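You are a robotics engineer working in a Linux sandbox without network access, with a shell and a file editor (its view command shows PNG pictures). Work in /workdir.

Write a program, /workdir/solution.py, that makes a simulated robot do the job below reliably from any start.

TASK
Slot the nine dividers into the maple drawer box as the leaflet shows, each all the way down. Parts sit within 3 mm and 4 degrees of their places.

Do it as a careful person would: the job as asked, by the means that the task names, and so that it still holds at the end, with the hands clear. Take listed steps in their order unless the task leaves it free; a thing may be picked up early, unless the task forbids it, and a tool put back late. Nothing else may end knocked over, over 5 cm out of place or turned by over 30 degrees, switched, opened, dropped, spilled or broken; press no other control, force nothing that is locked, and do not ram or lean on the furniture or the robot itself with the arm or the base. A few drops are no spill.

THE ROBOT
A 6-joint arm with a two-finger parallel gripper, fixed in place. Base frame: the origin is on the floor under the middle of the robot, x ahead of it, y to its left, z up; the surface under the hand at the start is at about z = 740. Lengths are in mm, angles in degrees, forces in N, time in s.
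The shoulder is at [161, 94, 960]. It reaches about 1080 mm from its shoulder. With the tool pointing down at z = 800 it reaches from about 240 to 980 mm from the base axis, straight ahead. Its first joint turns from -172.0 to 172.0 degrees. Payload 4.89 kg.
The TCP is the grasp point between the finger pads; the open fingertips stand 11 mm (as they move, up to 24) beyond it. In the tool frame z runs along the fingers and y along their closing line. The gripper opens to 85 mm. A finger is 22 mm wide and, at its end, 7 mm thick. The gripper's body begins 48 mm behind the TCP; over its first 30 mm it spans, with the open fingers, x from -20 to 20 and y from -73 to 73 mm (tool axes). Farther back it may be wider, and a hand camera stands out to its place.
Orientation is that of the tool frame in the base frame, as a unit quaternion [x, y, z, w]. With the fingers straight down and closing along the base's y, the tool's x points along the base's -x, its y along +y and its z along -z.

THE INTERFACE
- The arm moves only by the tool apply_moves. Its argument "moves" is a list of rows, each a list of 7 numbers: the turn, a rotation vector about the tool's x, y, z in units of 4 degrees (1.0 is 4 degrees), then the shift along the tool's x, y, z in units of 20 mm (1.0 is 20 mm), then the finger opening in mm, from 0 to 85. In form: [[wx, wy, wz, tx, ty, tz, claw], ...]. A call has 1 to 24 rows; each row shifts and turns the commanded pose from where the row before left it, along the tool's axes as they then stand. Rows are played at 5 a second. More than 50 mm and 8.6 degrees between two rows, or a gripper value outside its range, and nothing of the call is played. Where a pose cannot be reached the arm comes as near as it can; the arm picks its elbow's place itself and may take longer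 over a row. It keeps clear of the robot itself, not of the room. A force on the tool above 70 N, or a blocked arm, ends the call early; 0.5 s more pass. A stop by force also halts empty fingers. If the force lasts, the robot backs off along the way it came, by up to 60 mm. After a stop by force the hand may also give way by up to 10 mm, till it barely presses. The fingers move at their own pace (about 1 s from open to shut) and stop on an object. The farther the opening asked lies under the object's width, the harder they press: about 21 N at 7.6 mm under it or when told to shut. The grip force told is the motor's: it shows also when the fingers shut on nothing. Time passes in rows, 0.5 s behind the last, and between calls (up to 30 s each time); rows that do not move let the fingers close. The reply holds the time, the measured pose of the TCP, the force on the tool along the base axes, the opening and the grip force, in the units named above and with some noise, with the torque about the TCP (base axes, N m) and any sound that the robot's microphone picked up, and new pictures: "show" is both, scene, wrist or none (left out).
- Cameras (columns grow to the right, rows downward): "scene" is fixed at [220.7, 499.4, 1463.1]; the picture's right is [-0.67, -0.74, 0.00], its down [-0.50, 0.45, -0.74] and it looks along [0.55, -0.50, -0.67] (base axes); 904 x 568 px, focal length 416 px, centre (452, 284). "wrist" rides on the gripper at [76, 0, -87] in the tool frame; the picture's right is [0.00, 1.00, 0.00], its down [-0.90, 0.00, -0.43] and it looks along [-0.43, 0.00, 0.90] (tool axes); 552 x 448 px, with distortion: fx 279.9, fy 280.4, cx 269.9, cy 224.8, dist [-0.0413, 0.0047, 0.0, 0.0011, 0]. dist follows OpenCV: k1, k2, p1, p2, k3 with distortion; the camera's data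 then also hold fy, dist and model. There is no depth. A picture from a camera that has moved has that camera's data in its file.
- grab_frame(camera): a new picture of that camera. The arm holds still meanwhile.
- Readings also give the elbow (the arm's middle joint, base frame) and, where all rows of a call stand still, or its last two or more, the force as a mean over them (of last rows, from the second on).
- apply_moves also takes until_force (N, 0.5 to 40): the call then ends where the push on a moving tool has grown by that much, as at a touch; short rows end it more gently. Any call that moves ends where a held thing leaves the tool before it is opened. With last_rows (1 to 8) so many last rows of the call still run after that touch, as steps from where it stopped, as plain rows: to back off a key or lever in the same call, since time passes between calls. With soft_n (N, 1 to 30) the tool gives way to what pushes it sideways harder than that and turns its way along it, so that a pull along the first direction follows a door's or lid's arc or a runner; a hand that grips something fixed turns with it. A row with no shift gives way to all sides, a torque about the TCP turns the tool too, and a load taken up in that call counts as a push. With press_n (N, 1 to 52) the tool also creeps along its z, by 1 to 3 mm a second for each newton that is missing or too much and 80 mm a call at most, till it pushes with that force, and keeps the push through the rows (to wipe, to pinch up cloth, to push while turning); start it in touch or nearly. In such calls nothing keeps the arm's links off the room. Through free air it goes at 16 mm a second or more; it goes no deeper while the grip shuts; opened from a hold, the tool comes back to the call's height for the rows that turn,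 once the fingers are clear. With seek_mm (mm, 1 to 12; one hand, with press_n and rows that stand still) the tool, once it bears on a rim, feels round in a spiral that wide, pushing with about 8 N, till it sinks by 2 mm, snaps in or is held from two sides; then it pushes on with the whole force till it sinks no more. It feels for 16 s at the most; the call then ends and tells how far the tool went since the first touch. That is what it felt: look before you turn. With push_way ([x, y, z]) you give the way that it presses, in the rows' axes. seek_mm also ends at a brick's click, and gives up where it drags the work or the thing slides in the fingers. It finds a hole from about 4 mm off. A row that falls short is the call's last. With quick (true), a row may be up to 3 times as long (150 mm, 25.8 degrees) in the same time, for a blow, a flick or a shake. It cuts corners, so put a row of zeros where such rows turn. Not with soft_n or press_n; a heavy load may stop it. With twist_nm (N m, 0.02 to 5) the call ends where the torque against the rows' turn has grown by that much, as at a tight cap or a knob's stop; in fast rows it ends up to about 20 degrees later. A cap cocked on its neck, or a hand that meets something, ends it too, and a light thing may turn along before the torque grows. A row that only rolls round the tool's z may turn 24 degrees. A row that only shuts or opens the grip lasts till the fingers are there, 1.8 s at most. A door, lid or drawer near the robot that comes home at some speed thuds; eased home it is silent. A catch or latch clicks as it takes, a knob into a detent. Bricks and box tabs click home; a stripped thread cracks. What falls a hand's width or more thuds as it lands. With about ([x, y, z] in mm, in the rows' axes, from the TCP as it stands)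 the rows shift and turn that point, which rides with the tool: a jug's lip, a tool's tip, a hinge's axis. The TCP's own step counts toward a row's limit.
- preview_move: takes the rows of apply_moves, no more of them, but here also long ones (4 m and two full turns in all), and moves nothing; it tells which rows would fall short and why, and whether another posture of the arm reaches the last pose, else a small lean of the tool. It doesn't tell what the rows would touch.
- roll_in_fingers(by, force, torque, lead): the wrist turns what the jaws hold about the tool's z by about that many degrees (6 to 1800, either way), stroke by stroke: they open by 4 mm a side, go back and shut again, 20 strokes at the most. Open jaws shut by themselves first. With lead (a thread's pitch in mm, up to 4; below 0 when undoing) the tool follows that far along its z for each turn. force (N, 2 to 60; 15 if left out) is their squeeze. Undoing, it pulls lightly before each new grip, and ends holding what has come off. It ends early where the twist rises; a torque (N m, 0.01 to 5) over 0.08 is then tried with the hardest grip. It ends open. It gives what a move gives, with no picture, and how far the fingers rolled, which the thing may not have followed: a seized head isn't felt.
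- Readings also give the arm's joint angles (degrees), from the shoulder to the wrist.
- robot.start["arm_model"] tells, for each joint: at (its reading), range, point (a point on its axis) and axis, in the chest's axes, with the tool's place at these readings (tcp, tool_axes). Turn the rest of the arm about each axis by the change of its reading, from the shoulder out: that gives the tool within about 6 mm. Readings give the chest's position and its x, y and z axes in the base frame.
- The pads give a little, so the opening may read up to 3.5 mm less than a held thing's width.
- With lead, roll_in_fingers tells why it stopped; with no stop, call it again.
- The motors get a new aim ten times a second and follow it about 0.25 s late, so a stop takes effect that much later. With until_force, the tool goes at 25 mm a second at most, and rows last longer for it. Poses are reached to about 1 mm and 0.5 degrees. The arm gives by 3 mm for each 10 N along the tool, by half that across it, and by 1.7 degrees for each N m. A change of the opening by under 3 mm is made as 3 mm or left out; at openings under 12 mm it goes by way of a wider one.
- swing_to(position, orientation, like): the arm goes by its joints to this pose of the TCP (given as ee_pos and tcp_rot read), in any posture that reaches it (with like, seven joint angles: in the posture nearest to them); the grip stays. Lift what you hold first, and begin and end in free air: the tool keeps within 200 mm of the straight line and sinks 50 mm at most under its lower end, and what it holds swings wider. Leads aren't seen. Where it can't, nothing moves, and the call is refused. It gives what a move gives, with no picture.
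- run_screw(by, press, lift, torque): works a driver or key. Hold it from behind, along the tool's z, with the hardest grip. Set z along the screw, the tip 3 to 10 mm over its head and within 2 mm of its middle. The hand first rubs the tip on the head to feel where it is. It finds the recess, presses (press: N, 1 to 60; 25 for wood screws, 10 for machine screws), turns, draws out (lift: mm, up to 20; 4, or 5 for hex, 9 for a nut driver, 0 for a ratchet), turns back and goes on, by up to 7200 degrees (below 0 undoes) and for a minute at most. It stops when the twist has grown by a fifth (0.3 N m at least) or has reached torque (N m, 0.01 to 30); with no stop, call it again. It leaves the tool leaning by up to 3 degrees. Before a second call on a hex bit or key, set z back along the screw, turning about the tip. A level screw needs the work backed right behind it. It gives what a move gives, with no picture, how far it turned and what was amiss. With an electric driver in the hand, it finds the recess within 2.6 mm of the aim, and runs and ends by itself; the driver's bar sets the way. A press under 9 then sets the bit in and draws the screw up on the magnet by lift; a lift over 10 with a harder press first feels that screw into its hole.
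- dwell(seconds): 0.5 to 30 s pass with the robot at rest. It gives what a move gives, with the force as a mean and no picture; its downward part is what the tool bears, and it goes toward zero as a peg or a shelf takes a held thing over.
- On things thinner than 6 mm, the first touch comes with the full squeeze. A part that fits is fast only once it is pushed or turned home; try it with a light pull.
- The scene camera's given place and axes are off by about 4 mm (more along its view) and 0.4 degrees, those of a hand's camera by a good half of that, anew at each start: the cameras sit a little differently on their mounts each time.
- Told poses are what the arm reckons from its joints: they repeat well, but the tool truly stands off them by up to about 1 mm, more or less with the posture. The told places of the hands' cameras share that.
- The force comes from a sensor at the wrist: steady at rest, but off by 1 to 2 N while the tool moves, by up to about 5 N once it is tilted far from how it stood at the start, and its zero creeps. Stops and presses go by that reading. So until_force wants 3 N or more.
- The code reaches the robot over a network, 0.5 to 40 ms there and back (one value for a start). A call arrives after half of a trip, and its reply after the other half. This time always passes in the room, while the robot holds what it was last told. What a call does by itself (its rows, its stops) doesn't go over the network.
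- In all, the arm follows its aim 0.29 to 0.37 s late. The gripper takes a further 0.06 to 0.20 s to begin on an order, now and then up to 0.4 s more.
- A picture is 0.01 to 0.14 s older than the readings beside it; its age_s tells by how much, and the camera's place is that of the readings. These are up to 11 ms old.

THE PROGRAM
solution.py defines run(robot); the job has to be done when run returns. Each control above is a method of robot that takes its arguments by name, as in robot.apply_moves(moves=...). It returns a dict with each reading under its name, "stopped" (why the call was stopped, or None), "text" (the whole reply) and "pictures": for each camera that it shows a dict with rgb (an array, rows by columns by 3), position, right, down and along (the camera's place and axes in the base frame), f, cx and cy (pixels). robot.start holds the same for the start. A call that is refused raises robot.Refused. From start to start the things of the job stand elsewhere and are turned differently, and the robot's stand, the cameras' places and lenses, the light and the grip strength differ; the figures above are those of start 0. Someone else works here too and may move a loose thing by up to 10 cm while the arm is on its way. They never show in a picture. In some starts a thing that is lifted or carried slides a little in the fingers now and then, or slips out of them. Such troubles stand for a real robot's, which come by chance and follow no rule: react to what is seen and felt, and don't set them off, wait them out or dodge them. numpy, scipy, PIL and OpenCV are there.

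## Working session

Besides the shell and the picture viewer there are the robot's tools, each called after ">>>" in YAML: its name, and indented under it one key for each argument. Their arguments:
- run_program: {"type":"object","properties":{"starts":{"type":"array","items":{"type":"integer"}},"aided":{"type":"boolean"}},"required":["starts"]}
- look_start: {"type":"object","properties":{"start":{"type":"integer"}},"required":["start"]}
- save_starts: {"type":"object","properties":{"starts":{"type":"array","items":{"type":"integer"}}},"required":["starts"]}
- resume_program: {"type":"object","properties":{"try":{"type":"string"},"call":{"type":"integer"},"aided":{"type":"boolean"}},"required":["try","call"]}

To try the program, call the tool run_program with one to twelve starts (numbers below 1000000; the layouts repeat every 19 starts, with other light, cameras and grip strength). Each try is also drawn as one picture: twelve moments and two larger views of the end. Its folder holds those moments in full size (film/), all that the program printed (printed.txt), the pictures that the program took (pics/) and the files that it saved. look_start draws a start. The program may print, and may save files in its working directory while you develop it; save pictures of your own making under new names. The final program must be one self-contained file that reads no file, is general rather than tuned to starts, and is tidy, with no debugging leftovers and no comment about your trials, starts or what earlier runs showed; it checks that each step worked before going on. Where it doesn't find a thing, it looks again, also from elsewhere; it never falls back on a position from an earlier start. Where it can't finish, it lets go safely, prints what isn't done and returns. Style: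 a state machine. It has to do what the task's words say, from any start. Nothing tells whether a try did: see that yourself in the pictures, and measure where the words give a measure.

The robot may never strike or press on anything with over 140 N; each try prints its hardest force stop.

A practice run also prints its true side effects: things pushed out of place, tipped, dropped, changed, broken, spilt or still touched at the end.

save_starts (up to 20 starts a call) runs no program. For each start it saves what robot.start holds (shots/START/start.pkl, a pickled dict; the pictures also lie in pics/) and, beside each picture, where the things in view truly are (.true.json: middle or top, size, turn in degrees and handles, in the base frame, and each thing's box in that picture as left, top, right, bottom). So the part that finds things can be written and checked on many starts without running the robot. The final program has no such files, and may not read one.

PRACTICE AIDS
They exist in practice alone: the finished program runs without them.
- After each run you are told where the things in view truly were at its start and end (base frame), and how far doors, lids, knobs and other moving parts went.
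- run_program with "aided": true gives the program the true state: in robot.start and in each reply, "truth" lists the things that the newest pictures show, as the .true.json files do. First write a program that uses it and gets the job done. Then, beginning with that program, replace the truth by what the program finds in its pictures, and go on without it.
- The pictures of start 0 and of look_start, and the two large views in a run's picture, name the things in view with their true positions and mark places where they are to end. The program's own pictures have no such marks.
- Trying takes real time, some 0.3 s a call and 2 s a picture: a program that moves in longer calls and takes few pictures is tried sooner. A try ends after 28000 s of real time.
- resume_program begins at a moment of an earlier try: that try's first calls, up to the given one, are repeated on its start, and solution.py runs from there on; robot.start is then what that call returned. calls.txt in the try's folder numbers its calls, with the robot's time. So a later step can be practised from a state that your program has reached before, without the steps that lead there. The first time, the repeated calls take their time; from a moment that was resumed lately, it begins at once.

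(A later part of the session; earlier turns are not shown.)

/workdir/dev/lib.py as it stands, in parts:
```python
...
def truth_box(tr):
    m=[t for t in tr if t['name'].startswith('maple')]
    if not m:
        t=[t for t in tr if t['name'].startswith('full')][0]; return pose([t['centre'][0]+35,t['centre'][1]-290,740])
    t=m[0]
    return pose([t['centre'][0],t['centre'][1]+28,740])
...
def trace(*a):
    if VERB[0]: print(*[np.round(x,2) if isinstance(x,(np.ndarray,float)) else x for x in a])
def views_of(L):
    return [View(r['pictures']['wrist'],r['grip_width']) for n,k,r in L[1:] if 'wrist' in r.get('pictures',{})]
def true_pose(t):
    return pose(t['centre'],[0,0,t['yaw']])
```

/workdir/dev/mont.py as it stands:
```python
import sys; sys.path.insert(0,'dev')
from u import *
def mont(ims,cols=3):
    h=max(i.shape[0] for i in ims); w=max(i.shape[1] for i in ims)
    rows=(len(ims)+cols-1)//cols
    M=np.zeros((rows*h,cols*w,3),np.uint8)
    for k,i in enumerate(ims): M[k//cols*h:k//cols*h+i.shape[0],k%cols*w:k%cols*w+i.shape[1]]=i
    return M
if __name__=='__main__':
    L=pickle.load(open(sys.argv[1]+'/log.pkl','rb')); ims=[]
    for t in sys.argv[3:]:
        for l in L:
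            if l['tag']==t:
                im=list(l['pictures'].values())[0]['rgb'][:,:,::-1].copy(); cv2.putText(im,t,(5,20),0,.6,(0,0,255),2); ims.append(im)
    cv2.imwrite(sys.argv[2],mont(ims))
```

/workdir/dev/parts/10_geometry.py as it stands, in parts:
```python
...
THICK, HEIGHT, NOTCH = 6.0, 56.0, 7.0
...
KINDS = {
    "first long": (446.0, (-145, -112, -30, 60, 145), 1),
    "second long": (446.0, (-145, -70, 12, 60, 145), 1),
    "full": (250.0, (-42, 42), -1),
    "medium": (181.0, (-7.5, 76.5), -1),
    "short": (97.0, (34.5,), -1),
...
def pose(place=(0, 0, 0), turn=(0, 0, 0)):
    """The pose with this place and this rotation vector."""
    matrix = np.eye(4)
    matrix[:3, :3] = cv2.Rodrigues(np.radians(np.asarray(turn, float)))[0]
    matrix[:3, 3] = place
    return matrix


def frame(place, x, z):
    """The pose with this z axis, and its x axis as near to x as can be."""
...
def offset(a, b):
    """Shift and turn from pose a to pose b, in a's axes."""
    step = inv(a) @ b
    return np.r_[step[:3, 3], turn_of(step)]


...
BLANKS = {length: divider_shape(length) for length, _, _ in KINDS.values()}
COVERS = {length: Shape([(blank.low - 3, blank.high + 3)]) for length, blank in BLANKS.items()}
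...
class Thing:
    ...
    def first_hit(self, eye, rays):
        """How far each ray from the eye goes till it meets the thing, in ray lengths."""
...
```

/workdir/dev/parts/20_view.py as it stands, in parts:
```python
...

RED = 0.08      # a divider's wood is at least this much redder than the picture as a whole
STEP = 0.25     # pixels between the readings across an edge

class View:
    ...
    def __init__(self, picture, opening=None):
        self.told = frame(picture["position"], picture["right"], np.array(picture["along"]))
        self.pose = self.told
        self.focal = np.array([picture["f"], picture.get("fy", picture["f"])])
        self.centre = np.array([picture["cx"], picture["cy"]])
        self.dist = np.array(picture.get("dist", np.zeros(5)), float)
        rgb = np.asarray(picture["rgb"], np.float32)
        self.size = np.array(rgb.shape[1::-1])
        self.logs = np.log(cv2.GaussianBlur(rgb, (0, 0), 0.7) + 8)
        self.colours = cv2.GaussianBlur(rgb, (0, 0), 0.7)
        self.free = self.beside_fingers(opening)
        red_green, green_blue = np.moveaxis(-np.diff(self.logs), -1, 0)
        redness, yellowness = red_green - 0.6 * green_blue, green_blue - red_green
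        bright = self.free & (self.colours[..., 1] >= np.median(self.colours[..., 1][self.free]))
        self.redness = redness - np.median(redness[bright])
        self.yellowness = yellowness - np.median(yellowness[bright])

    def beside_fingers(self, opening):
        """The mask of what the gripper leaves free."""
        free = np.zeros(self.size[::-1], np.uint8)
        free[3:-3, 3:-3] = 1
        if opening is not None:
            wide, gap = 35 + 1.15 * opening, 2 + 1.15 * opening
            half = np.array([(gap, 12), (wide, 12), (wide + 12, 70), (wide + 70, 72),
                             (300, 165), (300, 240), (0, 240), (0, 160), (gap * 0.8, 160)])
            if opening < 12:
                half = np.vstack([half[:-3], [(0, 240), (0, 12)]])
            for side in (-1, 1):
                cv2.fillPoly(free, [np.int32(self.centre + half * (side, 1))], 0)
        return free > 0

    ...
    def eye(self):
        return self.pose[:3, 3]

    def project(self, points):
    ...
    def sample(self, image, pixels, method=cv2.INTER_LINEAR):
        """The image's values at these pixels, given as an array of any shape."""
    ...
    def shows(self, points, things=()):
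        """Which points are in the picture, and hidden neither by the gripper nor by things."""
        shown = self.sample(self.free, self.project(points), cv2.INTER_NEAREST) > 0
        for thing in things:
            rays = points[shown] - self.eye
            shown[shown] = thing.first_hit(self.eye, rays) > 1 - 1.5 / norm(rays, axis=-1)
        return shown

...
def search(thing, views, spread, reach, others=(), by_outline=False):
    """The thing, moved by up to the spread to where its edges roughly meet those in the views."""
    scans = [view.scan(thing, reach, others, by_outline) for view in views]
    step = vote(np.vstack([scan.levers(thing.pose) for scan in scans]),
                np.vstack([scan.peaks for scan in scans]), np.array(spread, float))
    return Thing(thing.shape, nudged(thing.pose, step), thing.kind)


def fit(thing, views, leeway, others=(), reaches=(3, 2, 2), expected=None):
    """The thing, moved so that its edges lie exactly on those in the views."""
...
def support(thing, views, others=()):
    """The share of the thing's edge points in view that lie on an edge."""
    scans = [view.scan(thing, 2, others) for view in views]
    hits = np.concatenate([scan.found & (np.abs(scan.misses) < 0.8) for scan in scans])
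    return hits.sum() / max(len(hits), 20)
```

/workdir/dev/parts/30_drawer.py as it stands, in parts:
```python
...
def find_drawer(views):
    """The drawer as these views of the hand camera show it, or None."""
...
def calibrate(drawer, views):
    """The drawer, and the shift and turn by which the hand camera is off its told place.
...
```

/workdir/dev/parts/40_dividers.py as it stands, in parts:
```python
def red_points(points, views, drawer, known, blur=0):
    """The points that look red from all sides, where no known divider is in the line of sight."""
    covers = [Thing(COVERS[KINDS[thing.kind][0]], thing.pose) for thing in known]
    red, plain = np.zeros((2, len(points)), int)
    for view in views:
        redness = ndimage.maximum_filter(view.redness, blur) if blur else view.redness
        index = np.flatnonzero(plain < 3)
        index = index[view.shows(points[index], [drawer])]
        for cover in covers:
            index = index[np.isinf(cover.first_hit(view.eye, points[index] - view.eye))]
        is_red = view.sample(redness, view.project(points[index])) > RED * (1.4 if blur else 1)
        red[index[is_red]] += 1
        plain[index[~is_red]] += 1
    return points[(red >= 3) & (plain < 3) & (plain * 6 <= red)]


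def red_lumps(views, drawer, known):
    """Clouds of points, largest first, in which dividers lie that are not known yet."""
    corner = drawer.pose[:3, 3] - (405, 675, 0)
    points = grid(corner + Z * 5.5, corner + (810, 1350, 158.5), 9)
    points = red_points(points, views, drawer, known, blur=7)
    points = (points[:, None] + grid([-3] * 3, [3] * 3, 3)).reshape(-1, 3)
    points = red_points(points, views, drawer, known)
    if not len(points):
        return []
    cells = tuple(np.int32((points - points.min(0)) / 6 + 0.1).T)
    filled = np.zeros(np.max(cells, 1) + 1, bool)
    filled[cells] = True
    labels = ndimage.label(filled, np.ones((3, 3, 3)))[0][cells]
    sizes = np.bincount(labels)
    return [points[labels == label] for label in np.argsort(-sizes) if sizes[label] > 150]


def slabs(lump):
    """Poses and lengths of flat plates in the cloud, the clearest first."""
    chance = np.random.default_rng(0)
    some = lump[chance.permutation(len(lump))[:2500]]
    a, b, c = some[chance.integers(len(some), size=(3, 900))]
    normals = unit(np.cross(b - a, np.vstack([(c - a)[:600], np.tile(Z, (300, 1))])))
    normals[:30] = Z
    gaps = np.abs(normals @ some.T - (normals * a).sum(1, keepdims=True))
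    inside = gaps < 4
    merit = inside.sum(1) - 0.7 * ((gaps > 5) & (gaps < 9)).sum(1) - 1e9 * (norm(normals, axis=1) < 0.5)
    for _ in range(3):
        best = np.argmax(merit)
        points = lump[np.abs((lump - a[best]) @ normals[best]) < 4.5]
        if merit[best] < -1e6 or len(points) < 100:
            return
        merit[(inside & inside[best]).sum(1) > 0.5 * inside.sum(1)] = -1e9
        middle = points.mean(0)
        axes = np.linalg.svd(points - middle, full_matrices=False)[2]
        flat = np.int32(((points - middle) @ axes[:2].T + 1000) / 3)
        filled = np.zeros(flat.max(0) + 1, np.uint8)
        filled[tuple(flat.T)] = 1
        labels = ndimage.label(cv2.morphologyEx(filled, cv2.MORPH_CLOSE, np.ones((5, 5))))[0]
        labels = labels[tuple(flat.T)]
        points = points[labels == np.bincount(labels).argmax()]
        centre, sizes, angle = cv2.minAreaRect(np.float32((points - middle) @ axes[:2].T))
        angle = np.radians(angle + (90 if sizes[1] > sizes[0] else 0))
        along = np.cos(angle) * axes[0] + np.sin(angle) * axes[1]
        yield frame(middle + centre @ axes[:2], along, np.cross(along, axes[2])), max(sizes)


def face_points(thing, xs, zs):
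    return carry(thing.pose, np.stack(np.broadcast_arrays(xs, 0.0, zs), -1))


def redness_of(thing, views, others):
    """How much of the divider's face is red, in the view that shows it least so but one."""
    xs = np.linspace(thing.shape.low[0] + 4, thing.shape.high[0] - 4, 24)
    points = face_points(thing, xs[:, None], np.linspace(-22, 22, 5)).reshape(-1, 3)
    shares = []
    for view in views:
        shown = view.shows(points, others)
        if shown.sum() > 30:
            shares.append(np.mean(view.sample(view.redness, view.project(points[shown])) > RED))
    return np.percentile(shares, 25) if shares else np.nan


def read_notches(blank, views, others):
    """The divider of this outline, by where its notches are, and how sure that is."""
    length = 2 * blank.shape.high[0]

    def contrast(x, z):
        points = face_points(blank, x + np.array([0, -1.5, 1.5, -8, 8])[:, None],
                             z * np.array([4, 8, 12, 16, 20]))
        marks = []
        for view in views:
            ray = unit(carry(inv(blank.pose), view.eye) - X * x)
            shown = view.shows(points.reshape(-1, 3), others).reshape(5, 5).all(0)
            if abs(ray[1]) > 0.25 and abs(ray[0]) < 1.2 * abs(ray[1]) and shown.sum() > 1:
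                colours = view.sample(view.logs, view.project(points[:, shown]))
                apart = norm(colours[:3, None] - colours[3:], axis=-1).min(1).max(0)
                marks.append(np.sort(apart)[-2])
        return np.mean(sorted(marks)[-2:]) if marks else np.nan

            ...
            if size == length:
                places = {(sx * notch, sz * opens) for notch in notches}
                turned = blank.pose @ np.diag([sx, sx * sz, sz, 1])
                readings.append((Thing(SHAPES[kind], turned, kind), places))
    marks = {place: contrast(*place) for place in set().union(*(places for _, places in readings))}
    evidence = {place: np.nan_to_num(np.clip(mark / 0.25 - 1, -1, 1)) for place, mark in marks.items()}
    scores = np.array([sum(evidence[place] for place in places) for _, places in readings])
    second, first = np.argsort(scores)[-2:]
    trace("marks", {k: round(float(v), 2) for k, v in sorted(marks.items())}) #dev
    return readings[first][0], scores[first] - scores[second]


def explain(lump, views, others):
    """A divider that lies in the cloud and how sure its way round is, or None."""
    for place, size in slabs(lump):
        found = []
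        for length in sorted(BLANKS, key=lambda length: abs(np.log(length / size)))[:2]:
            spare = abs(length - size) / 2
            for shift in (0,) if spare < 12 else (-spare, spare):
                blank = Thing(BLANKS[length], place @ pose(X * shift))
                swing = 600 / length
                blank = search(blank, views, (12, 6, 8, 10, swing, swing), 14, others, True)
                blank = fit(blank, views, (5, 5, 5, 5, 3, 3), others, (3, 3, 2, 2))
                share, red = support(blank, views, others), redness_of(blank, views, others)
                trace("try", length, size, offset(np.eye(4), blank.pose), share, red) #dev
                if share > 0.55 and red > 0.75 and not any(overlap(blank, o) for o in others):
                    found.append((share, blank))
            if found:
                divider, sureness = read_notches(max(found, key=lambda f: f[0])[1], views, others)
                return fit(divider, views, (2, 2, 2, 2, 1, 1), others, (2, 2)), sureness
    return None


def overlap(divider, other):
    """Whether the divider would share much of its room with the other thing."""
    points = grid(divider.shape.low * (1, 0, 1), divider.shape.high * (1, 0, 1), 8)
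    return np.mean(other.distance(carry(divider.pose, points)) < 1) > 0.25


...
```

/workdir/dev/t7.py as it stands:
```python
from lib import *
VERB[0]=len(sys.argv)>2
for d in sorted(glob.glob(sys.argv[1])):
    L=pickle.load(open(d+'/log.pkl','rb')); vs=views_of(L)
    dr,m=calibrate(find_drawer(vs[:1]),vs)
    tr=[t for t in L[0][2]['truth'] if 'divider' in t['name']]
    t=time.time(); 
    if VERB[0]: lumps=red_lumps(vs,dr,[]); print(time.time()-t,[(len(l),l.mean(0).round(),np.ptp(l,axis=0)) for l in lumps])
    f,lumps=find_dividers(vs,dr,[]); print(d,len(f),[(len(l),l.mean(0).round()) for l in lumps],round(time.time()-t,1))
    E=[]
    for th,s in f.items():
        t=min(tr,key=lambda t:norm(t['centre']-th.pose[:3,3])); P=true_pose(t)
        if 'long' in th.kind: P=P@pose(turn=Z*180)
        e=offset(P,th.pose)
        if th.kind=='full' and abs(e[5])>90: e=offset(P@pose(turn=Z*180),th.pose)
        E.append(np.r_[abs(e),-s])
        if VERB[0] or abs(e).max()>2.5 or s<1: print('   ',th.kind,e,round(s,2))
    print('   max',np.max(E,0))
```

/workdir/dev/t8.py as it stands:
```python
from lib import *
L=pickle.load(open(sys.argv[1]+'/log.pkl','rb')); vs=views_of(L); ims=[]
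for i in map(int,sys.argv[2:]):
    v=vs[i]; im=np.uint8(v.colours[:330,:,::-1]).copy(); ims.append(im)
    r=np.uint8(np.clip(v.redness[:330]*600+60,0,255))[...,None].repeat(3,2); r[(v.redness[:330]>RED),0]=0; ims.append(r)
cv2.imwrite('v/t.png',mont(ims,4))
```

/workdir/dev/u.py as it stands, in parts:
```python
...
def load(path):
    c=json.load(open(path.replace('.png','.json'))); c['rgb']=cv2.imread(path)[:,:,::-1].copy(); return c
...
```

```bash
cd /workdir && python3 - <<'E'
s=open('dev/parts/20_view.py').read()
s=s.replace('''RED = 0.08      # a divider's wood is at least this much redder than the picture as a whole
''','''RED = 0.07      # what is this much redder than the table is a divider's wood
PLAIN = 0.04    # what is less red than this is none
''')
s=s.replace('''        self.logs = np.log(cv2.GaussianBlur(rgb, (0, 0), 0.7) + 8)
        self.colours = cv2.GaussianBlur(rgb, (0, 0), 0.7)
''','''        self.colours = cv2.GaussianBlur(rgb, (0, 0), 0.7)
        self.logs = np.log(self.colours + 8)
''')
a=s.index('        red_green, green_blue ='); b=s.index('    def beside_fingers')
s=s[:a]+'''        green = self.logs[..., 1]
        bright = self.free & (green >= np.median(green[self.free]))
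        tints = self.logs - np.median(self.logs[bright], axis=0)
        self.redness = tints @ np.float32([1, -1.335, 0.38])
        self.yellowness = tints @ np.float32([-1, 2, -1])

'''+s[b:]
open('dev/parts/20_view.py','w').write(s)

s=open('dev/parts/40_dividers.py').read()
s=s.replace('''        is_red = view.sample(redness, view.project(points[index])) > RED * (1.4 if blur else 1)
        red[index[is_red]] += 1
        plain[index[~is_red]] += 1
''','''        seen = view.sample(redness, view.project(points[index]))
        red[index] += seen > RED
        plain[index] += seen < PLAIN
''')
a=s.index('def redness_of'); b=s.index('def read_notches')
s=s[:a]+'''def plain_shares(thing, xs, views, others):
    """For each view that shows these stretches of the divider's plane, how much is not red."""
    points = face_points(thing, np.array(xs)[:, None], np.linspace(-22, 22, 8)).reshape(-1, 3)
    shares = []
    for view in views:
        shown = view.shows(points, others)
        if shown.mean() > 0.3:
            shares.append(np.mean(view.sample(view.redness, view.project(points[shown])) < PLAIN))
    return shares


def is_there(thing, views, others):
    """Whether the views show red wood all over the divider's face, and none beyond its ends."""
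    end = thing.shape.high[0]
    for way in (-1, 1):
        for xs in (np.linspace(0, end - 3, 16), (end - 6, end - 3)):
            shares = plain_shares(thing, way * np.array(xs), views, others)
            if len(shares) < 2 or np.percentile(shares, 70) > 0.3:
                return False
        if max(plain_shares(thing, (way * (end + 4), way * (end + 7)), views, others), default=0) < 0.6:
            return False
    return support(thing, views, others) > 0.5


'''+s[b:]
s=s.replace('''z * np.array([4, 8, 12, 16, 20]))''','''z * np.linspace(3, 11, 5))''').replace("marks.append(np.sort(apart)[-2])","marks.append(np.median(apart))")
s=s.replace('''                share, red = support(blank, views, others), redness_of(blank, views, others)
                trace("try", length, size, offset(np.eye(4), blank.pose), share, red) #dev
                if share > 0.55 and red > 0.75 and not any(overlap(blank, o) for o in others):
                    found.append((share, blank))
            if found:
                divider, sureness = read_notches(max(found, key=lambda f: f[0])[1], views, others)
                return fit(divider, views, (2, 2, 2, 2, 1, 1), others, (2, 2)), sureness
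''','''                trace("try", length, size, offset(np.eye(4), blank.pose), support(blank, views, others), is_there(blank, views, others)) #dev
                if is_there(blank, views, others) and not any(overlap(blank, o) for o in others):
                    divider, sureness = read_notches(blank, views, others)
                    return fit(divider, views, (2, 2, 2, 2, 1, 1), others, (2, 2)), sureness
''').replace("        found = []\n        for length","        for length")
open('dev/parts/40_dividers.py','w').write(s)
E
python3 dev/t7.py runs/010_start0 v | cut -c1-330;  python3 dev/t7.py 'runs/010_*'
```

```text
1.4851319789886475 [(13218, array([560., 103., 787.]), array([ 26.7, 450. , 105. ])), (10846, array([524., 107., 773.]), array([ 29.7, 456. , 123. ])), (8688, array([694., 420., 781.]), array([249.23,  87.  ,  84.  ])), (3924, array([ 774., -271.,  779.]), array([97.91, 84.  , 81.  ])), (3063, array([692., 501., 777.]), array([1
try 446.0 450.02 [561.81 109.83 783.66 124.76 124.76   5.18] 0.45 False
try 250.0 450.02 [561.41  12.62 782.18 125.57 125.22   3.56] 0.54 False
try 250.0 450.02 [561.2  209.   781.31 125.46 125.69   3.18] 0.56 False
try 446.0 450.49 [560.03 104.69 808.03   9.16  -4.55 -89.54] 0.44 False
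try 250.0 450.49 [558.37 208.81 813.57   8.21  -7.85 -89.88] 0.47 False
try 250.0 450.49 [562.98   6.68 789.19   7.31  -7.33 -89.8 ] 0.51 False
try 446.0 456.0 [524.99 103.68 798.99   0.81  -2.6  -90.02] 0.46 False
try 250.0 456.0 [524.59 207.8  796.5   -0.65  -2.17 -90.  ] 0.46 False
try 250.0 456.0 [524.58  12.65 798.82   1.72  -0.01 -89.99] 0.48 False
try 250.0 315.69 [516.73 166.87 773.41 -12.85  12.86 -89.41] 0.67 False
try 250.0 315.69 [516.77  94.9  773.66 -12.98  12.79 -89.31] 0.67 False
try 446.0 315.69 [519.64 192.64 773.1   -8.5    8.29 -89.7 ] 0.55 False
try 446.0 315.69 [519.6   68.46 773.3   -8.58   8.42 -89.69] 0.56 False
try 250.0 249.43 [ 699.11  400.63  773.41 -178.86    0.11   -0.02] 0.8 True
marks {(-42, -1): 0.02, (-42, 1): 1.67, (42, -1): 0.03, (42, 1): 1.32}
try 181.0 178.9 [ 697.86  446.89  773.59   -0.13  -10.35 -179.66] 0.71 False
try 250.0 178.9 [734.67 446.86 773.65  -0.09  10.35 179.69] 0.54 False
try 250.0 178.9 [663.81 450.09 773.49  -0.01  -0.1  179.95] 0.63 False
try 97.0 71.09 [620.13 452.43 771.33  55.69  29.13 -72.37] 0.38 False
try 97.0 71.09 [629.16 455.75 766.21  68.42  23.86 -77.5 ] 0.35 False
try 181.0 71.09 [611.41 478.78 795.86  56.85  32.91 -70.61] 0.27 False
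try 181.0 71.09 [641.78 434.03 733.39  69.17  21.23 -75.12] 0.33 False
try 97.0 50.07 [ 609.76  441.03  785.89 -146.47   -8.41   71.99] 0.22 False
try 97.0 50.07 [ 653.57  455.39  737.62 -145.29   -6.09   64.  ] 0.26 False
try 181.0 50.07 [ 579.95  429.36  821.08 -141.06   -9.51   66.92] 0.17 False
try 181.0 50.07 [ 667.99  463.24  715.16 -137.52   -0.4    75.86] 0.24 False
try 97.0 97.91 [ 779.19 -300.23  772.8   178.53   -0.11   -0.09] 0.79 True
marks {(-34.5, -1): 0.04, (-34.5, 1): 0.05, (34.5, -1): 0.03, (34.5, 1): 0.41}
try 97.0 94.93 [ 778.78 -244.84  772.81    0.3     0.74  179.97] 0.81 True
marks {(-34.5, -1): 1.4, (-34.5, 1): 0.03, (34.5, -1): 0.04, (34.5, 1): 0.04}
try 97.0 29.99 [ 729.88 -241.88  842.15   68.49   40.36  -66.28] 0.21 False
try 97.0 29.99 [ 734.44 -273.8   785.2    55.66   44.54  -70.16] 0.27 False
try 181.0 29.99 [ 717.46 -236.8   887.74   43.19   50.2   -68.91] 0.19 False
try 181.0 29.99 [ 750.49 -299.36  730.15   57.56   45.95  -64.48] 0.27 False
try 97.0 28.12 [ 748.39 -289.82  784.33  -12.84  -62.89   73.1 ] 0.26 False
try 97.0 28.12 [ 736.27 -238.92  823.96   -1.41  -64.09   81.26] 0.26 False
try 181.0 28.12 [ 758.17 -325.05  761.14  -10.98  -66.66   78.32] 0.19 False
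try 181.0 28.12 [ 731.76 -207.25  858.76  -15.33  -73.23   72.42] 0.24 False
try 97.0 27.22 [ 730.13 -260.01  786.49 -122.3    12.98 -120.58] 0.26 False
try 97.0 27.22 [ 727.23 -267.71  850.89  122.3   -20.35  107.36] 0.2 False
try 181.0 27.22 [ 735.23 -262.7   725.15 -127.33   20.7  -122.49] 0.23 False
try 181.0 27.22 [ 729.98 -275.61  882.46  123.06   -6.13  130.66] 0.2 False
try 181.0 178.03 [ 699.01  500.86  773.04   -0.08 -179.94   -2.73] 0.65 True
marks {(-76.5, -1): 0.05, (-76.5, 1): 1.39, (-7.5, -1): 0.04, (-7.5, 1): 0.06, (7.5, -1): 0.05, (7.5, 1): 0.75, (76.5, -1): 0.04, (76.5, 1): 0.09}
try 97.0 94.92 [ 629.02 -244.87  773.06    0.03 -179.81    0.92] 0.79 True
marks {(-34.5, -1): 0.04, (-34.5, 1): 1.65, (34.5, -1): 0.03, (34.5, 1): 0.06}
try 97.0 94.91 [ 629.03 -299.77  773.19    0.13    1.13  179.88] 0.84 True
marks {(-34.5, -1): 1.41, (-34.5, 1): 0.04, (34.5, -1): 0.09, (34.5, 1): 0.04}
try 97.0 81.06 [1009.37   63.21  800.53   46.96  -50.38 -108.93] 0.53 False
try 181.0 81.06 [1025.86  101.59  810.88   49.44  -49.2  -108.49] 0.5 False
try 181.0 81.06 [ 984.78    4.4   784.07   51.68  -47.69 -108.17] 0.49 False
try 97.0 83.66 [1021.02   62.56  787.61   38.88  -36.89 -112.3 ] 0.48 False
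try 181.0 83.66 [1037.6   102.47  798.06   40.58  -39.81 -110.61] 0.41 False
try 181.0 83.66 [1003.9    10.14  768.77   50.7   -68.27 -107.27] 0.42 False
try 97.0 78.11 [1015.02   62.9   783.97  136.5    78.94   34.36] 0.46 False
try 181.0 78.11 [981.97  12.61 770.45 142.13  70.62  29.28] 0.34 False
try 181.0 78.11 [1037.49   95.1   811.15  151.69   71.56   20.46] 0.39 False
try 446.0 450.02 [561.81 109.83 783.66 124.76 124.76   5.18] 0.45 False
try 250.0 450.02 [561.41  12.62 782.18 125.57 125.22   3.56] 0.54 False
try 250.0 450.02 [561.2  209.   781.31 125.46 125.69   3.18] 0.56 False
try 446.0 450.49 [560.03 104.69 808.03   9.16  -4.55 -89.54] 0.44 False
try 250.0 450.49 [558.37 208.81 813.57   8.21  -7.85 -89.88] 0.47 False
try 250.0 450.49 [562.98   6.68 789.19   7.31  -7.33 -89.8 ] 0.51 False
try 446.0 456.0 [524.99 103.68 798.99   0.81  -2.6  -90.02] 0.46 False
try 250.0 456.0 [524.59 207.8  796.5   -0.65  -2.17 -90.  ] 0.46 False
try 250.0 456.0 [524.58  12.65 798.82   1.72  -0.01 -89.99] 0.48 False
try 250.0 315.69 [516.73 166.87 773.41 -12.85  12.86 -89.41] 0.67 False
try 250.0 315.69 [516.77  94.9  773.66 -12.98  12.79 -89.31] 0.67 False
try 446.0 315.69 [519.64 192.64 773.1   -8.5    8.29 -89.7 ] 0.55 False
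try 446.0 315.69 [519.6   68.46 773.3   -8.58   8.42 -89.69] 0.56 False
try 181.0 179.57 [698.85 450.21 773.45   0.02  -0.55 179.97] 0.81 True
marks {(-76.5, -1): 1.65, (-76.5, 1): 0.03, (-7.5, -1): 0.1, (-7.5, 1): 0.03, (7.5, -1): 1.16, (7.5, 1): 0.04, (76.5, -1): 0.07, (76.5, 1): 0.06}
try 97.0 81.06 [1009.37   63.21  800.53   46.96  -50.38 -108.93] 0.53 False
try 181.0 81.06 [1025.86  101.59  810.88   49.44  -49.2  -108.49] 0.5 False
try 181.0 81.06 [ 984.78    4.4   784.07   51.68  -47.69 -108.17] 0.49 False
try 97.0 83.66 [1021.02   62.56  787.61   38.88  -36.89 -112.3 ] 0.48 False
try 181.0 83.66 [1037.6   102.47  798.06   40.58  -39.81 -110.61] 0.41 False
try 181.0 83.66 [1003.9    10.14  768.77   50.7   -68.27 -107.27] 0.42 False
try 97.0 78.11 [1015.02   62.9   783.97  136.5    78.94   34.36] 0.46 False
try 181.0 78.11 [981.97  12.61 770.45 142.13  70.62  29.28] 0.34 False
try 181.0 78.11 [1037.49   95.1   811.15  151.69   71.56   20.46] 0.39 False
try 446.0 450.02 [561.81 109.83 783.66 124.76 124.76   5.18] 0.45 False
try 250.0 450.02 [561.41  12.62 782.18 125.57 125.22   3.56] 0.54 False
try 250.0 450.02 [561.2  209.   781.31 125.46 125.69   3.18] 0.56 False
try 446.0 450.49 [560.03 104.69 808.03   9.16  -4.55 -89.54] 0.44 False
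try 250.0 450.49 [558.37 208.81 813.57   8.21  -7.85 -89.88] 0.47 False
try 250.0 450.49 [562.98   6.68 789.19   7.31  -7.33 -89.8 ] 0.51 False
try 446.0 456.0 [524.99 103.68 798.99   0.81  -2.6  -90.02] 0.46 False
try 250.0 456.0 [524.59 207.8  796.5   -0.65  -2.17 -90.  ] 0.46 False
try 250.0 456.0 [524.58  12.65 798.82   1.72  -0.01 -89.99] 0.48 False
try 250.0 315.69 [516.73 166.87 773.41 -12.85  12.86 -89.41] 0.67 False
try 250.0 315.69 [516.77  94.9  773.66 -12.98  12.79 -89.31] 0.67 False
try 446.0 315.69 [519.64 192.64 773.1   -8.5    8.29 -89.7 ] 0.55 False
try 446.0 315.69 [519.6   68.46 773.3   -8.58   8.42 -89.69] 0.56 False
try 97.0 81.06 [1009.37   63.21  800.53   46.96  -50.38 -108.93] 0.53 False
try 181.0 81.06 [1025.86  101.59  810.88   49.44  -49.2  -108.49] 0.5 False
try 181.0 81.06 [ 984.78    4.4   784.07   51.68  -47.69 -108.17] 0.49 False
try 97.0 83.66 [1021.02   62.56  787.61   38.88  -36.89 -112.3 ] 0.48 False
try 181.0 83.66 [1037.6   102.47  798.06   40.58  -39.81 -110.61] 0.41 False
try 181.0 83.66 [1003.9    10.14  768.77   50.7   -68.27 -107.27] 0.42 False
try 97.0 78.11 [1015.02   62.9   783.97  136.5    78.94   34.36] 0.46 False
try 181.0 78.11 [981.97  12.61 770.45 142.13  70.62  29.28] 0.34 False
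try 181.0 78.11 [1037.49   95.1   811.15  151.69   71.56   20.46] 0.39 False
runs/010_start0 7 [(13218, array([560., 103., 787.])), (10846, array([524., 107., 773.])), (869, array([1009.,   57.,  790.]))] 28.0
    full [-0.96  0.58  0.39  1.04  0.01 -0.06] 3.78
    short [-0.96 -0.01 -0.26 -0.98  0.03 -0.01] 1.41
    short [-1.12  0.18 -0.17 -0.42  0.13 -0.  ] 1.84
    medium [-1.05  0.72  0.08  1.45  0.05 -0.06] 3.42
    short [-1.01  0.15  0.06 -0.51  0.19  0.05] 1.76
    short [-0.93  0.33  0.17 -0.5   0.1  -0.12] 1.65
    medium [-1.04  0.07  0.43  0.04 -0.03 -0.05] 3.32
   max [ 1.12  0.72  0.43  1.45  0.19  0.12 -1.41]
runs/010_start0 7 [(13218, array([560., 103., 787.])), (10846, array([524., 107., 773.])), (869, array([1009.,   57.,  790.]))] 22.7
   max [ 1.12  0.72  0.43  1.45  0.19  0.12 -1.41]
runs/010_start1 7 [(14318, array([660.,  11., 790.])), (10181, array([625.,   8., 770.])), (1306, array([1094.,  -52.,  789.]))] 15.7
   max [ 0.22  0.47  1.08  0.42  0.09  0.08 -1.64]
runs/010_start13 8 [(8801, array([475., 111., 771.])), (1079, array([504.,  63., 829.])), (1047, array([973.,  87., 789.]))] 17.4
    full [-0.79 -4.31 -0.39 -9.02 -0.07 -0.09] 3.2
    first long [-0.29 -0.49  7.7  -3.    0.02  0.04] 0.0
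   max [ 0.79  4.31  7.7   9.02  0.22  0.19 -0.  ]
runs/010_start16 7 [(13583, array([510., 102., 786.])), (10410, array([474., 111., 771.])), (1266, array([970.,  -2., 789.]))] 20.3
   max [ 0.62  0.67  0.64  1.73  0.13  0.08 -1.66]
runs/010_start17 7 [(25260, array([695.,  59., 781.])), (1499, array([1154.,  -85.,  789.])), (151, array([ 670., -104.,  849.]))] 16.7
   max [ 1.92  1.97  0.54  1.03  0.12  0.21 -1.1 ]
runs/010_start18 8 [(9534, array([675., 158., 771.])), (1709, array([1197.,  204.,  788.]))] 16.6
    first long [-0.44  0.08  7.47 -2.48  0.03 -0.02] 0.0
   max [ 0.44  0.77  7.47  2.48  0.29  0.22 -0.  ]
runs/010_start2 8 [(9992, array([573., 168., 771.])), (1170, array([1034.,  191.,  789.])), (917, array([602., 112., 832.]))] 19.6
    first long [-1.15  0.65  7.9  -3.21  0.07 -0.04] 0.0
   max [ 1.22  1.43  7.9   3.21  0.3   0.14 -0.  ]
runs/010_start3 7 [(13740, array([511., 148., 786.])), (10610, array([475., 159., 771.])), (1364, array([1004.,  184.,  790.]))] 17.5
   max [ 0.38  1.07  0.2   1.28  0.18  0.14 -1.61]
runs/010_start4 7 [(26037, array([645.,  59., 780.])), (1740, array([1091.,   26.,  788.]))] 15.3
   max [ 0.32  0.44  0.84  0.64  0.13  0.15 -1.66]
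runs/010_start5 8 [(8304, array([575., 111., 771.])), (1141, array([1018.,  181.,  790.])), (470, array([563.,  97., 776.])), (377, array([602.,  83., 831.]))] 22.8
    first long [-0.41  0.28  8.17 -3.29  0.11 -0.04] 0.0
    short [-0.94 -0.96  0.04 -1.67  0.11 -0.16] 0.99
   max [ 1.02  0.96  8.17  3.29  0.17  0.16 -0.  ]
runs/010_start8 7 [(16213, array([710., 108., 791.])), (11179, array([675., 107., 770.])), (1633, array([1111.,   23.,  788.]))] 16.6
   max [ 0.36  0.42  0.5   0.69  0.21  0.11 -1.3 ]
runs/010_start9 7 [(11414, array([611., 154., 777.])), (8203, array([552., 142., 768.])), (990, array([1040.,   61.,  789.]))] 11.0
   max [ 0.61  1.87  0.56  0.86  0.11  0.11 -1.35]
```

```bash
cd /workdir && python3 - <<'E'
s=open('dev/parts/40_dividers.py').read()
a=s.index('def red_points'); b=s.index('def red_lumps')
s=s[:a]+'''def red_points(points, views, drawer, known, slack):
    """The points that look red from all sides, within a slack of so many pixels.

    A view in which a known divider is in the line of sight has no say.
    """
    covers = [Thing(COVERS[KINDS[thing.kind][0]], thing.pose) for thing in known]
    votes = np.zeros(len(points), int)
    for view in views:
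        index = np.flatnonzero(view.shows(points, [drawer]))
        for cover in covers:
            index = index[np.isinf(cover.first_hit(view.eye, points[index] - view.eye))]
        redness = ndimage.maximum_filter(cv2.blur(view.redness, (2, 2)), 2 * slack + 1)
        seen = view.sample(redness, view.project(points[index]) + 0.5)
        votes[index] += seen > RED
        plain = index[seen < PLAIN]
        points, votes = np.delete(points, plain, 0), np.delete(votes, plain)
    return points[votes >= 3]


'''+s[b:]
s=s.replace("drawer, known, blur=7)","drawer, known, 4)").replace("points = red_points(points, views, drawer, known)\n","points = red_points(points, views, drawer, known, 1)\n")
s=s.replace("np.cross(along, axes[2])), max(sizes)","np.cross(along, axes[2])), sorted(sizes)")
a=s.index('def explain'); b=s.index('def overlap')
s=s[:a]+'''def seeds(place, wide, long):
    """Blank dividers that may fill a plate of this pose and size."""
    if abs(place[2, 1]) < 0.2:
        place = frame(place[:3, 3], place[:3, 0], np.cross(place[:3, 0], place[:3, 1] * (1, 1, 0)))
    for length in sorted(BLANKS, key=lambda length: abs(np.log(length / long)))[:2]:
        if 0.55 < length / long < 1.9:
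            along, across = abs(length - long) / 2, abs(HEIGHT - wide) / 2
            yield [Thing(BLANKS[length], place @ pose((x, 0, z)))
                   for x in ((0,) if along < 10 else (-along, along))
                   for z in ((0,) if across < 5 else (-across, 0, across))]


def settle(blank, views, others):
    """How well the blank divider meets the edges in the views at best, and where."""
    swing = 250 / blank.shape.high[0]
    blank = search(blank, views, (10, 5, 7, 7, swing, swing), 12, others, by_outline=True)
    blank = fit(blank, views, (5, 5, 5, 5, 3, 3), others, (3, 3, 2))
    return support(blank, views, others), blank


def explain(lump, views, others):
    """A divider that lies in the cloud and how sure its way round is, or None."""
    views = [view for view in views if view.shows(lump[::10], others[:1]).mean() > 0.15]
    for place, sizes in slabs(lump):
        for blanks in seeds(place, *sizes):
            tries = [settle(blank, views, others) for blank in blanks]
            tries.append(settle(max(tries, key=lambda entry: entry[0])[1], views, others))
            share, blank = max(tries, key=lambda entry: entry[0])
            trace("try", 2 * blank.shape.high[0], np.round(sizes), len(blanks), blank.pose[:3, 3], blank.pose[:3, 1], share, is_there(blank, views, others)) #dev
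            if is_there(blank, views, others) and not any(overlap(blank, o) for o in others):
                divider, sureness = read_notches(blank, views, others)
                return fit(divider, views, (2, 2, 2, 2, 1, 1), others, (2, 2)), sureness
    return None


'''+s[b:]
s=s.replace('''    trace("marks", {k: round(float(v), 2) for k, v in sorted(marks.items())}) #dev\n''','''    trace("marks", [(k, round(float(v), 2)) for k, v in sorted(marks.items()) if not v < 0.15]) #dev\n''')
s=s.replace("np.linspace(-22, 22, 8)","np.linspace(-25, 25, 9)")
open('dev/parts/40_dividers.py','w').write(s)
E
python3 dev/t7.py runs/010_start0 v | cut -c1-250 | grep -v '^    ' ;  python3 dev/t7.py 'runs/010_*'
```

```text
0.8952891826629639 [(16983, array([691., 444., 778.]), array([249.23, 135.  ,  87.  ])), (15896, array([559.,  97., 788.]), array([ 29.6, 459. , 108. ])), (15253, array([523., 113., 773.]), array([ 29.7, 462. , 126. ])), (6441, array([ 774., -271.,  
try 250.0 [ 70. 250.] 3 [699.1  400.61 773.42] [0.   1.   0.02] 0.8 True
marks [((-42, 1), 1.33), ((42, 1), 1.67)]
try 181.0 [ 60. 184.] 1 [699.02 500.88 773.02] [0.   1.   0.03] 0.66 True
marks [((-76.5, 1), 1.39), ((7.5, 1), 0.75)]
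try 181.0 [ 75. 184.] 3 [698.92 450.23 773.52] [0.   1.   0.01] 0.82 True
marks [((-76.5, 1), 1.67), ((7.5, 1), 1.17)]
try 97.0 [18. 68.] 6 [629.23 473.57 743.01] [0.95 0.   0.31] 0.35 False
try 97.0 [20. 69.] 6 [644.13 463.95 761.15] [-0.62 -0.78 -0.06] 0.34 False
try 446.0 [108. 459.] 3 [561.1  110.27 772.97] [1.   0.   0.01] 0.81 False
try 446.0 [109. 459.] 3 [561.1  110.24 772.99] [1.   0.   0.01] 0.8 False
try 446.0 [ 89. 440.] 3 [562.52  96.   791.68] [0.99 0.   0.16] 0.49 False
try 250.0 [ 89. 440.] 6 [560.2    5.12 787.58] [ 0.96 -0.    0.26] 0.5 False
try 446.0 [123. 462.] 3 [525.24 110.24 773.  ] [-1.   -0.   -0.01] 0.79 False
try 250.0 [ 69. 316.] 6 [525.19 208.42 772.95] [1.   0.   0.01] 0.72 False
try 446.0 [ 69. 316.] 6 [525.18 249.62 772.99] [1.   0.   0.01] 0.65 False
try 250.0 [ 48. 333.] 2 [512.76 164.49 756.67] [ 1.   -0.   -0.01] 0.52 False
try 446.0 [ 48. 333.] 2 [512.74 184.91 756.6 ] [ 1.   -0.   -0.01] 0.48 False
try 97.0 [ 63. 104.] 1 [ 778.92 -300.1   772.75] [-0.   -1.    0.02] 0.82 True
marks [((-34.5, -1), 0.35)]
try 97.0 [60. 98.] 1 [ 778.94 -244.93  772.78] [-0.    1.   -0.01] 0.8 True
marks [((-34.5, 1), 1.38)]
try 97.0 [16. 90.] 3 [ 757.6  -263.21  775.39] [ 0.01 -1.    0.02] 0.4 False
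try 97.0 [33. 58.] 6 [ 736.   -274.97  787.28] [ 0.99 -0.03  0.16] 0.38 False
try 97.0 [63. 95.] 1 [ 628.98 -300.    773.18] [-0.   -1.    0.02] 0.83 True
marks [((-34.5, -1), 1.44)]
try 97.0 [61. 97.] 1 [ 629.02 -244.9   773.08] [-0.    1.   -0.01] 0.8 True
marks [((-34.5, 1), 1.66)]
try 97.0 [42. 89.] 3 [1027.43   62.22  771.91] [-0.52  0.42 -0.74] 0.51 False
try 97.0 [54. 83.] 1 [1013.86   63.72  787.98] [-0.61  0.5  -0.61] 0.47 False
try 97.0 [52. 83.] 1 [1022.64   53.21  777.88] [ 0.6  -0.25  0.76] 0.47 False
try 446.0 [108. 459.] 3 [561.1  110.27 772.97] [1.   0.   0.01] 0.81 False
try 446.0 [109. 459.] 3 [561.1  110.24 772.99] [1.   0.   0.01] 0.8 False
try 446.0 [ 89. 440.] 3 [562.52  96.   791.68] [0.99 0.   0.16] 0.49 False
try 250.0 [ 89. 440.] 6 [560.2    5.12 787.58] [ 0.96 -0.    0.26] 0.5 False
try 446.0 [123. 462.] 3 [525.24 110.24 773.  ] [-1.   -0.   -0.01] 0.79 False
try 250.0 [ 69. 316.] 6 [525.19 208.42 772.95] [1.   0.   0.01] 0.72 False
try 446.0 [ 69. 316.] 6 [525.18 249.62 772.99] [1.   0.   0.01] 0.65 False
try 250.0 [ 48. 333.] 2 [512.76 164.49 756.67] [ 1.   -0.   -0.01] 0.52 False
try 446.0 [ 48. 333.] 2 [512.74 184.91 756.6 ] [ 1.   -0.   -0.01] 0.48 False
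try 97.0 [42. 89.] 3 [1027.43   62.22  771.91] [-0.52  0.42 -0.74] 0.51 False
try 97.0 [54. 83.] 1 [1013.86   63.72  787.98] [-0.61  0.5  -0.61] 0.47 False
try 97.0 [52. 83.] 1 [1022.64   53.21  777.88] [ 0.6  -0.25  0.76] 0.47 False
runs/010_start0 7 [(15896, array([559.,  97., 788.])), (15253, array([523., 113., 773.])), (2085, array([1010.,   56.,  789.]))] 21.5
   max [ 1.05  0.71  0.43  1.43  0.18  0.11 -1.21]
runs/010_start0 7 [(15896, array([559.,  97., 788.])), (15253, array([523., 113., 773.])), (2085, array([1010.,   56.,  789.]))] 21.7
   max [ 1.05  0.71  0.43  1.43  0.18  0.11 -1.21]
runs/010_start1 7 [(33754, array([644.,  11., 783.])), (2953, array([1096.,  -52.,  788.]))] 16.2
   max [ 0.23  0.51  1.09  0.43  0.11  0.12 -1.71]
runs/010_start13 8 [(13385, array([474., 116., 770.])), (2560, array([974.,  87., 788.])), (2099, array([504.,  73., 828.]))] 19.7
   max [ 0.74  1.17  1.09  1.87  0.26  0.22 -1.68]
runs/010_start16 7 [(16695, array([510., 101., 786.])), (14391, array([474., 110., 773.])), (3057, array([970.,  -2., 789.])), (287, array([1027.,  -49.,  753.]))] 23.3
   max [ 0.62  0.65  0.59  1.75  0.12  0.07 -1.66]
runs/010_start17 7 [(35206, array([693.,  58., 782.])), (3384, array([1155.,  -85.,  788.])), (665, array([748., 168., 763.])), (330, array([748., -33., 767.]))] 21.8
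   max [ 1.9   1.98  0.54  1.05  0.12  0.21 -1.08]
runs/010_start18 7 [(31428, array([693., 153., 779.])), (3587, array([1198.,  204.,  788.]))] 18.5
   max [ 0.37  0.71  1.07  0.68  0.29  0.15 -1.39]
runs/010_start2 7 [(33309, array([592., 155., 777.])), (2281, array([1034.,  191.,  790.])), (263, array([648.,  51., 764.])), (244, array([648., 321., 767.])), (195, array([1038.,   45.,  856.]))] 14.2
   max [ 1.2   1.43  0.41  0.76  0.3   0.14 -1.6 ]
runs/010_start3 7 [(16671, array([511., 146., 785.])), (14229, array([475., 160., 773.])), (3247, array([1005.,  184.,  789.]))] 22.2
   max [ 0.33  1.1   0.21  1.36  0.14  0.13 -1.45]
runs/010_start4 7 [(33900, array([645.,  59., 781.])), (3112, array([1092.,   26.,  787.])), (327, array([699., -61., 761.])), (321, array([699., 184., 761.]))] 16.3
    short [-0.17 -0.22 -0.81 -0.16  0.23 -0.04] 0.69
   max [ 0.32  0.4   0.83  0.59  0.23  0.14 -0.69]
runs/010_start5 9 [] 10.7
    medium [37.4  -5.97 41.28  2.75  0.03 -0.25] 0.62
    short [-0.89 -0.71  0.15 -0.8   0.18  0.03] 0.81
   max [37.4   5.97 41.28  2.75  0.18  0.25 -0.62]
runs/010_start8 7 [(35527, array([694., 110., 783.])), (3026, array([1111.,   22.,  788.]))] 12.5
   max [ 0.34  0.39  0.5   0.68  0.15  0.11 -1.07]
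runs/010_start9 8 [(11340, array([552., 146., 769.])), (2320, array([1040.,   60.,  789.]))] 14.7
   max [ 0.89  2.09  1.6   1.36  0.55  0.13 -1.36]
```

```bash
cd /workdir && cat > dev/t9.py <<'E'
from lib import *
for d in ['runs/010_start0','runs/010_start8']:
  L=pickle.load(open(d+'/log.pkl','rb')); vs=views_of(L)
  dr,m=calibrate(find_drawer(vs[:1]),vs); B=truth_box(L[0][2]['truth']); C=dr.pose@inv(B)
  tr=[t for t in L[0][2]['truth'] if 'divider' in t['name']]
  for t in tr[:3]:
    th=fit(Thing(BLANKS[t['size'][0]],C@true_pose(t)),vs,(2,2,2,2,1,1),[dr]); end=th.shape.high[0]
    for way in(-1,1):
        for xs in (np.linspace(0, end - 3, 16), (end - 6, end - 3),(end+4,end+7)): print(np.array(plain_shares(th,way*np.array(xs),vs,[dr])))
    print()
E
python3 dev/t9.py; python3 dev/t8.py runs/010_start8 0 5 7 12
```

```text
[0.   0.   0.01 0.   0.   0.03 0.  ]
[0. 0. 0. 0. 0.]
[0.   0.06 0.11 0.56 0.28 0.28]
[0.   0.   0.   0.03 0.   0.   0.04]
[0. 0. 0. 0. 0.]
[0.11 0.28 0.33 0.56 0.  ]

[0.   0.   0.01 0.   0.   0.07]
[0. 0. 0. 0.]
[0.28 0.28 0.56 0.  ]
[0.   0.   0.   0.   0.   0.03 0.  ]
[0. 0. 0. 0. 0. 0.]
[0.   0.   0.5  0.28 0.28]

[0.03 0.02 0.06 0.01 0.09 0.12 0.18 0.05]
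[0. 0. 0. 0. 0. 0.]
[1. 1. 1. 1. 1. 1.]
[0.03 0.01 0.1  0.04 0.17 0.15 0.17 0.05]
[0.   0.   0.11 0.11 0.   0.  ]
[1.   1.   0.72 1.   1.   0.94]

[0.   0.   0.01 0.   0.   0.05 0.  ]
[0. 0. 0. 0. 0.]
[0.   0.11 0.56 0.33 0.22]
[0.   0.   0.   0.02 0.   0.   0.04]
[0. 0. 0. 0.]
[0.28 0.44 0.56 0.  ]

[0.   0.   0.01 0.   0.   0.07]
[0. 0. 0. 0. 0.]
[0.17 0.28 0.17 0.  ]
[0.   0.   0.   0.   0.04 0.  ]
[0. 0. 0. 0.]
[0.   0.44 0.28 0.22]

[0.03 0.02 0.02 0.01 0.01 0.03 0.   0.01]
[0. 0. 0. 0. 0. 0.]
[1. 1. 1. 1.]
[0.03 0.01 0.08 0.01 0.04 0.05 0.   0.  ]
[0.   0.   0.11 0.   0.   0.  ]
[1.   1.   0.61 0.67 0.11 0.56]
```

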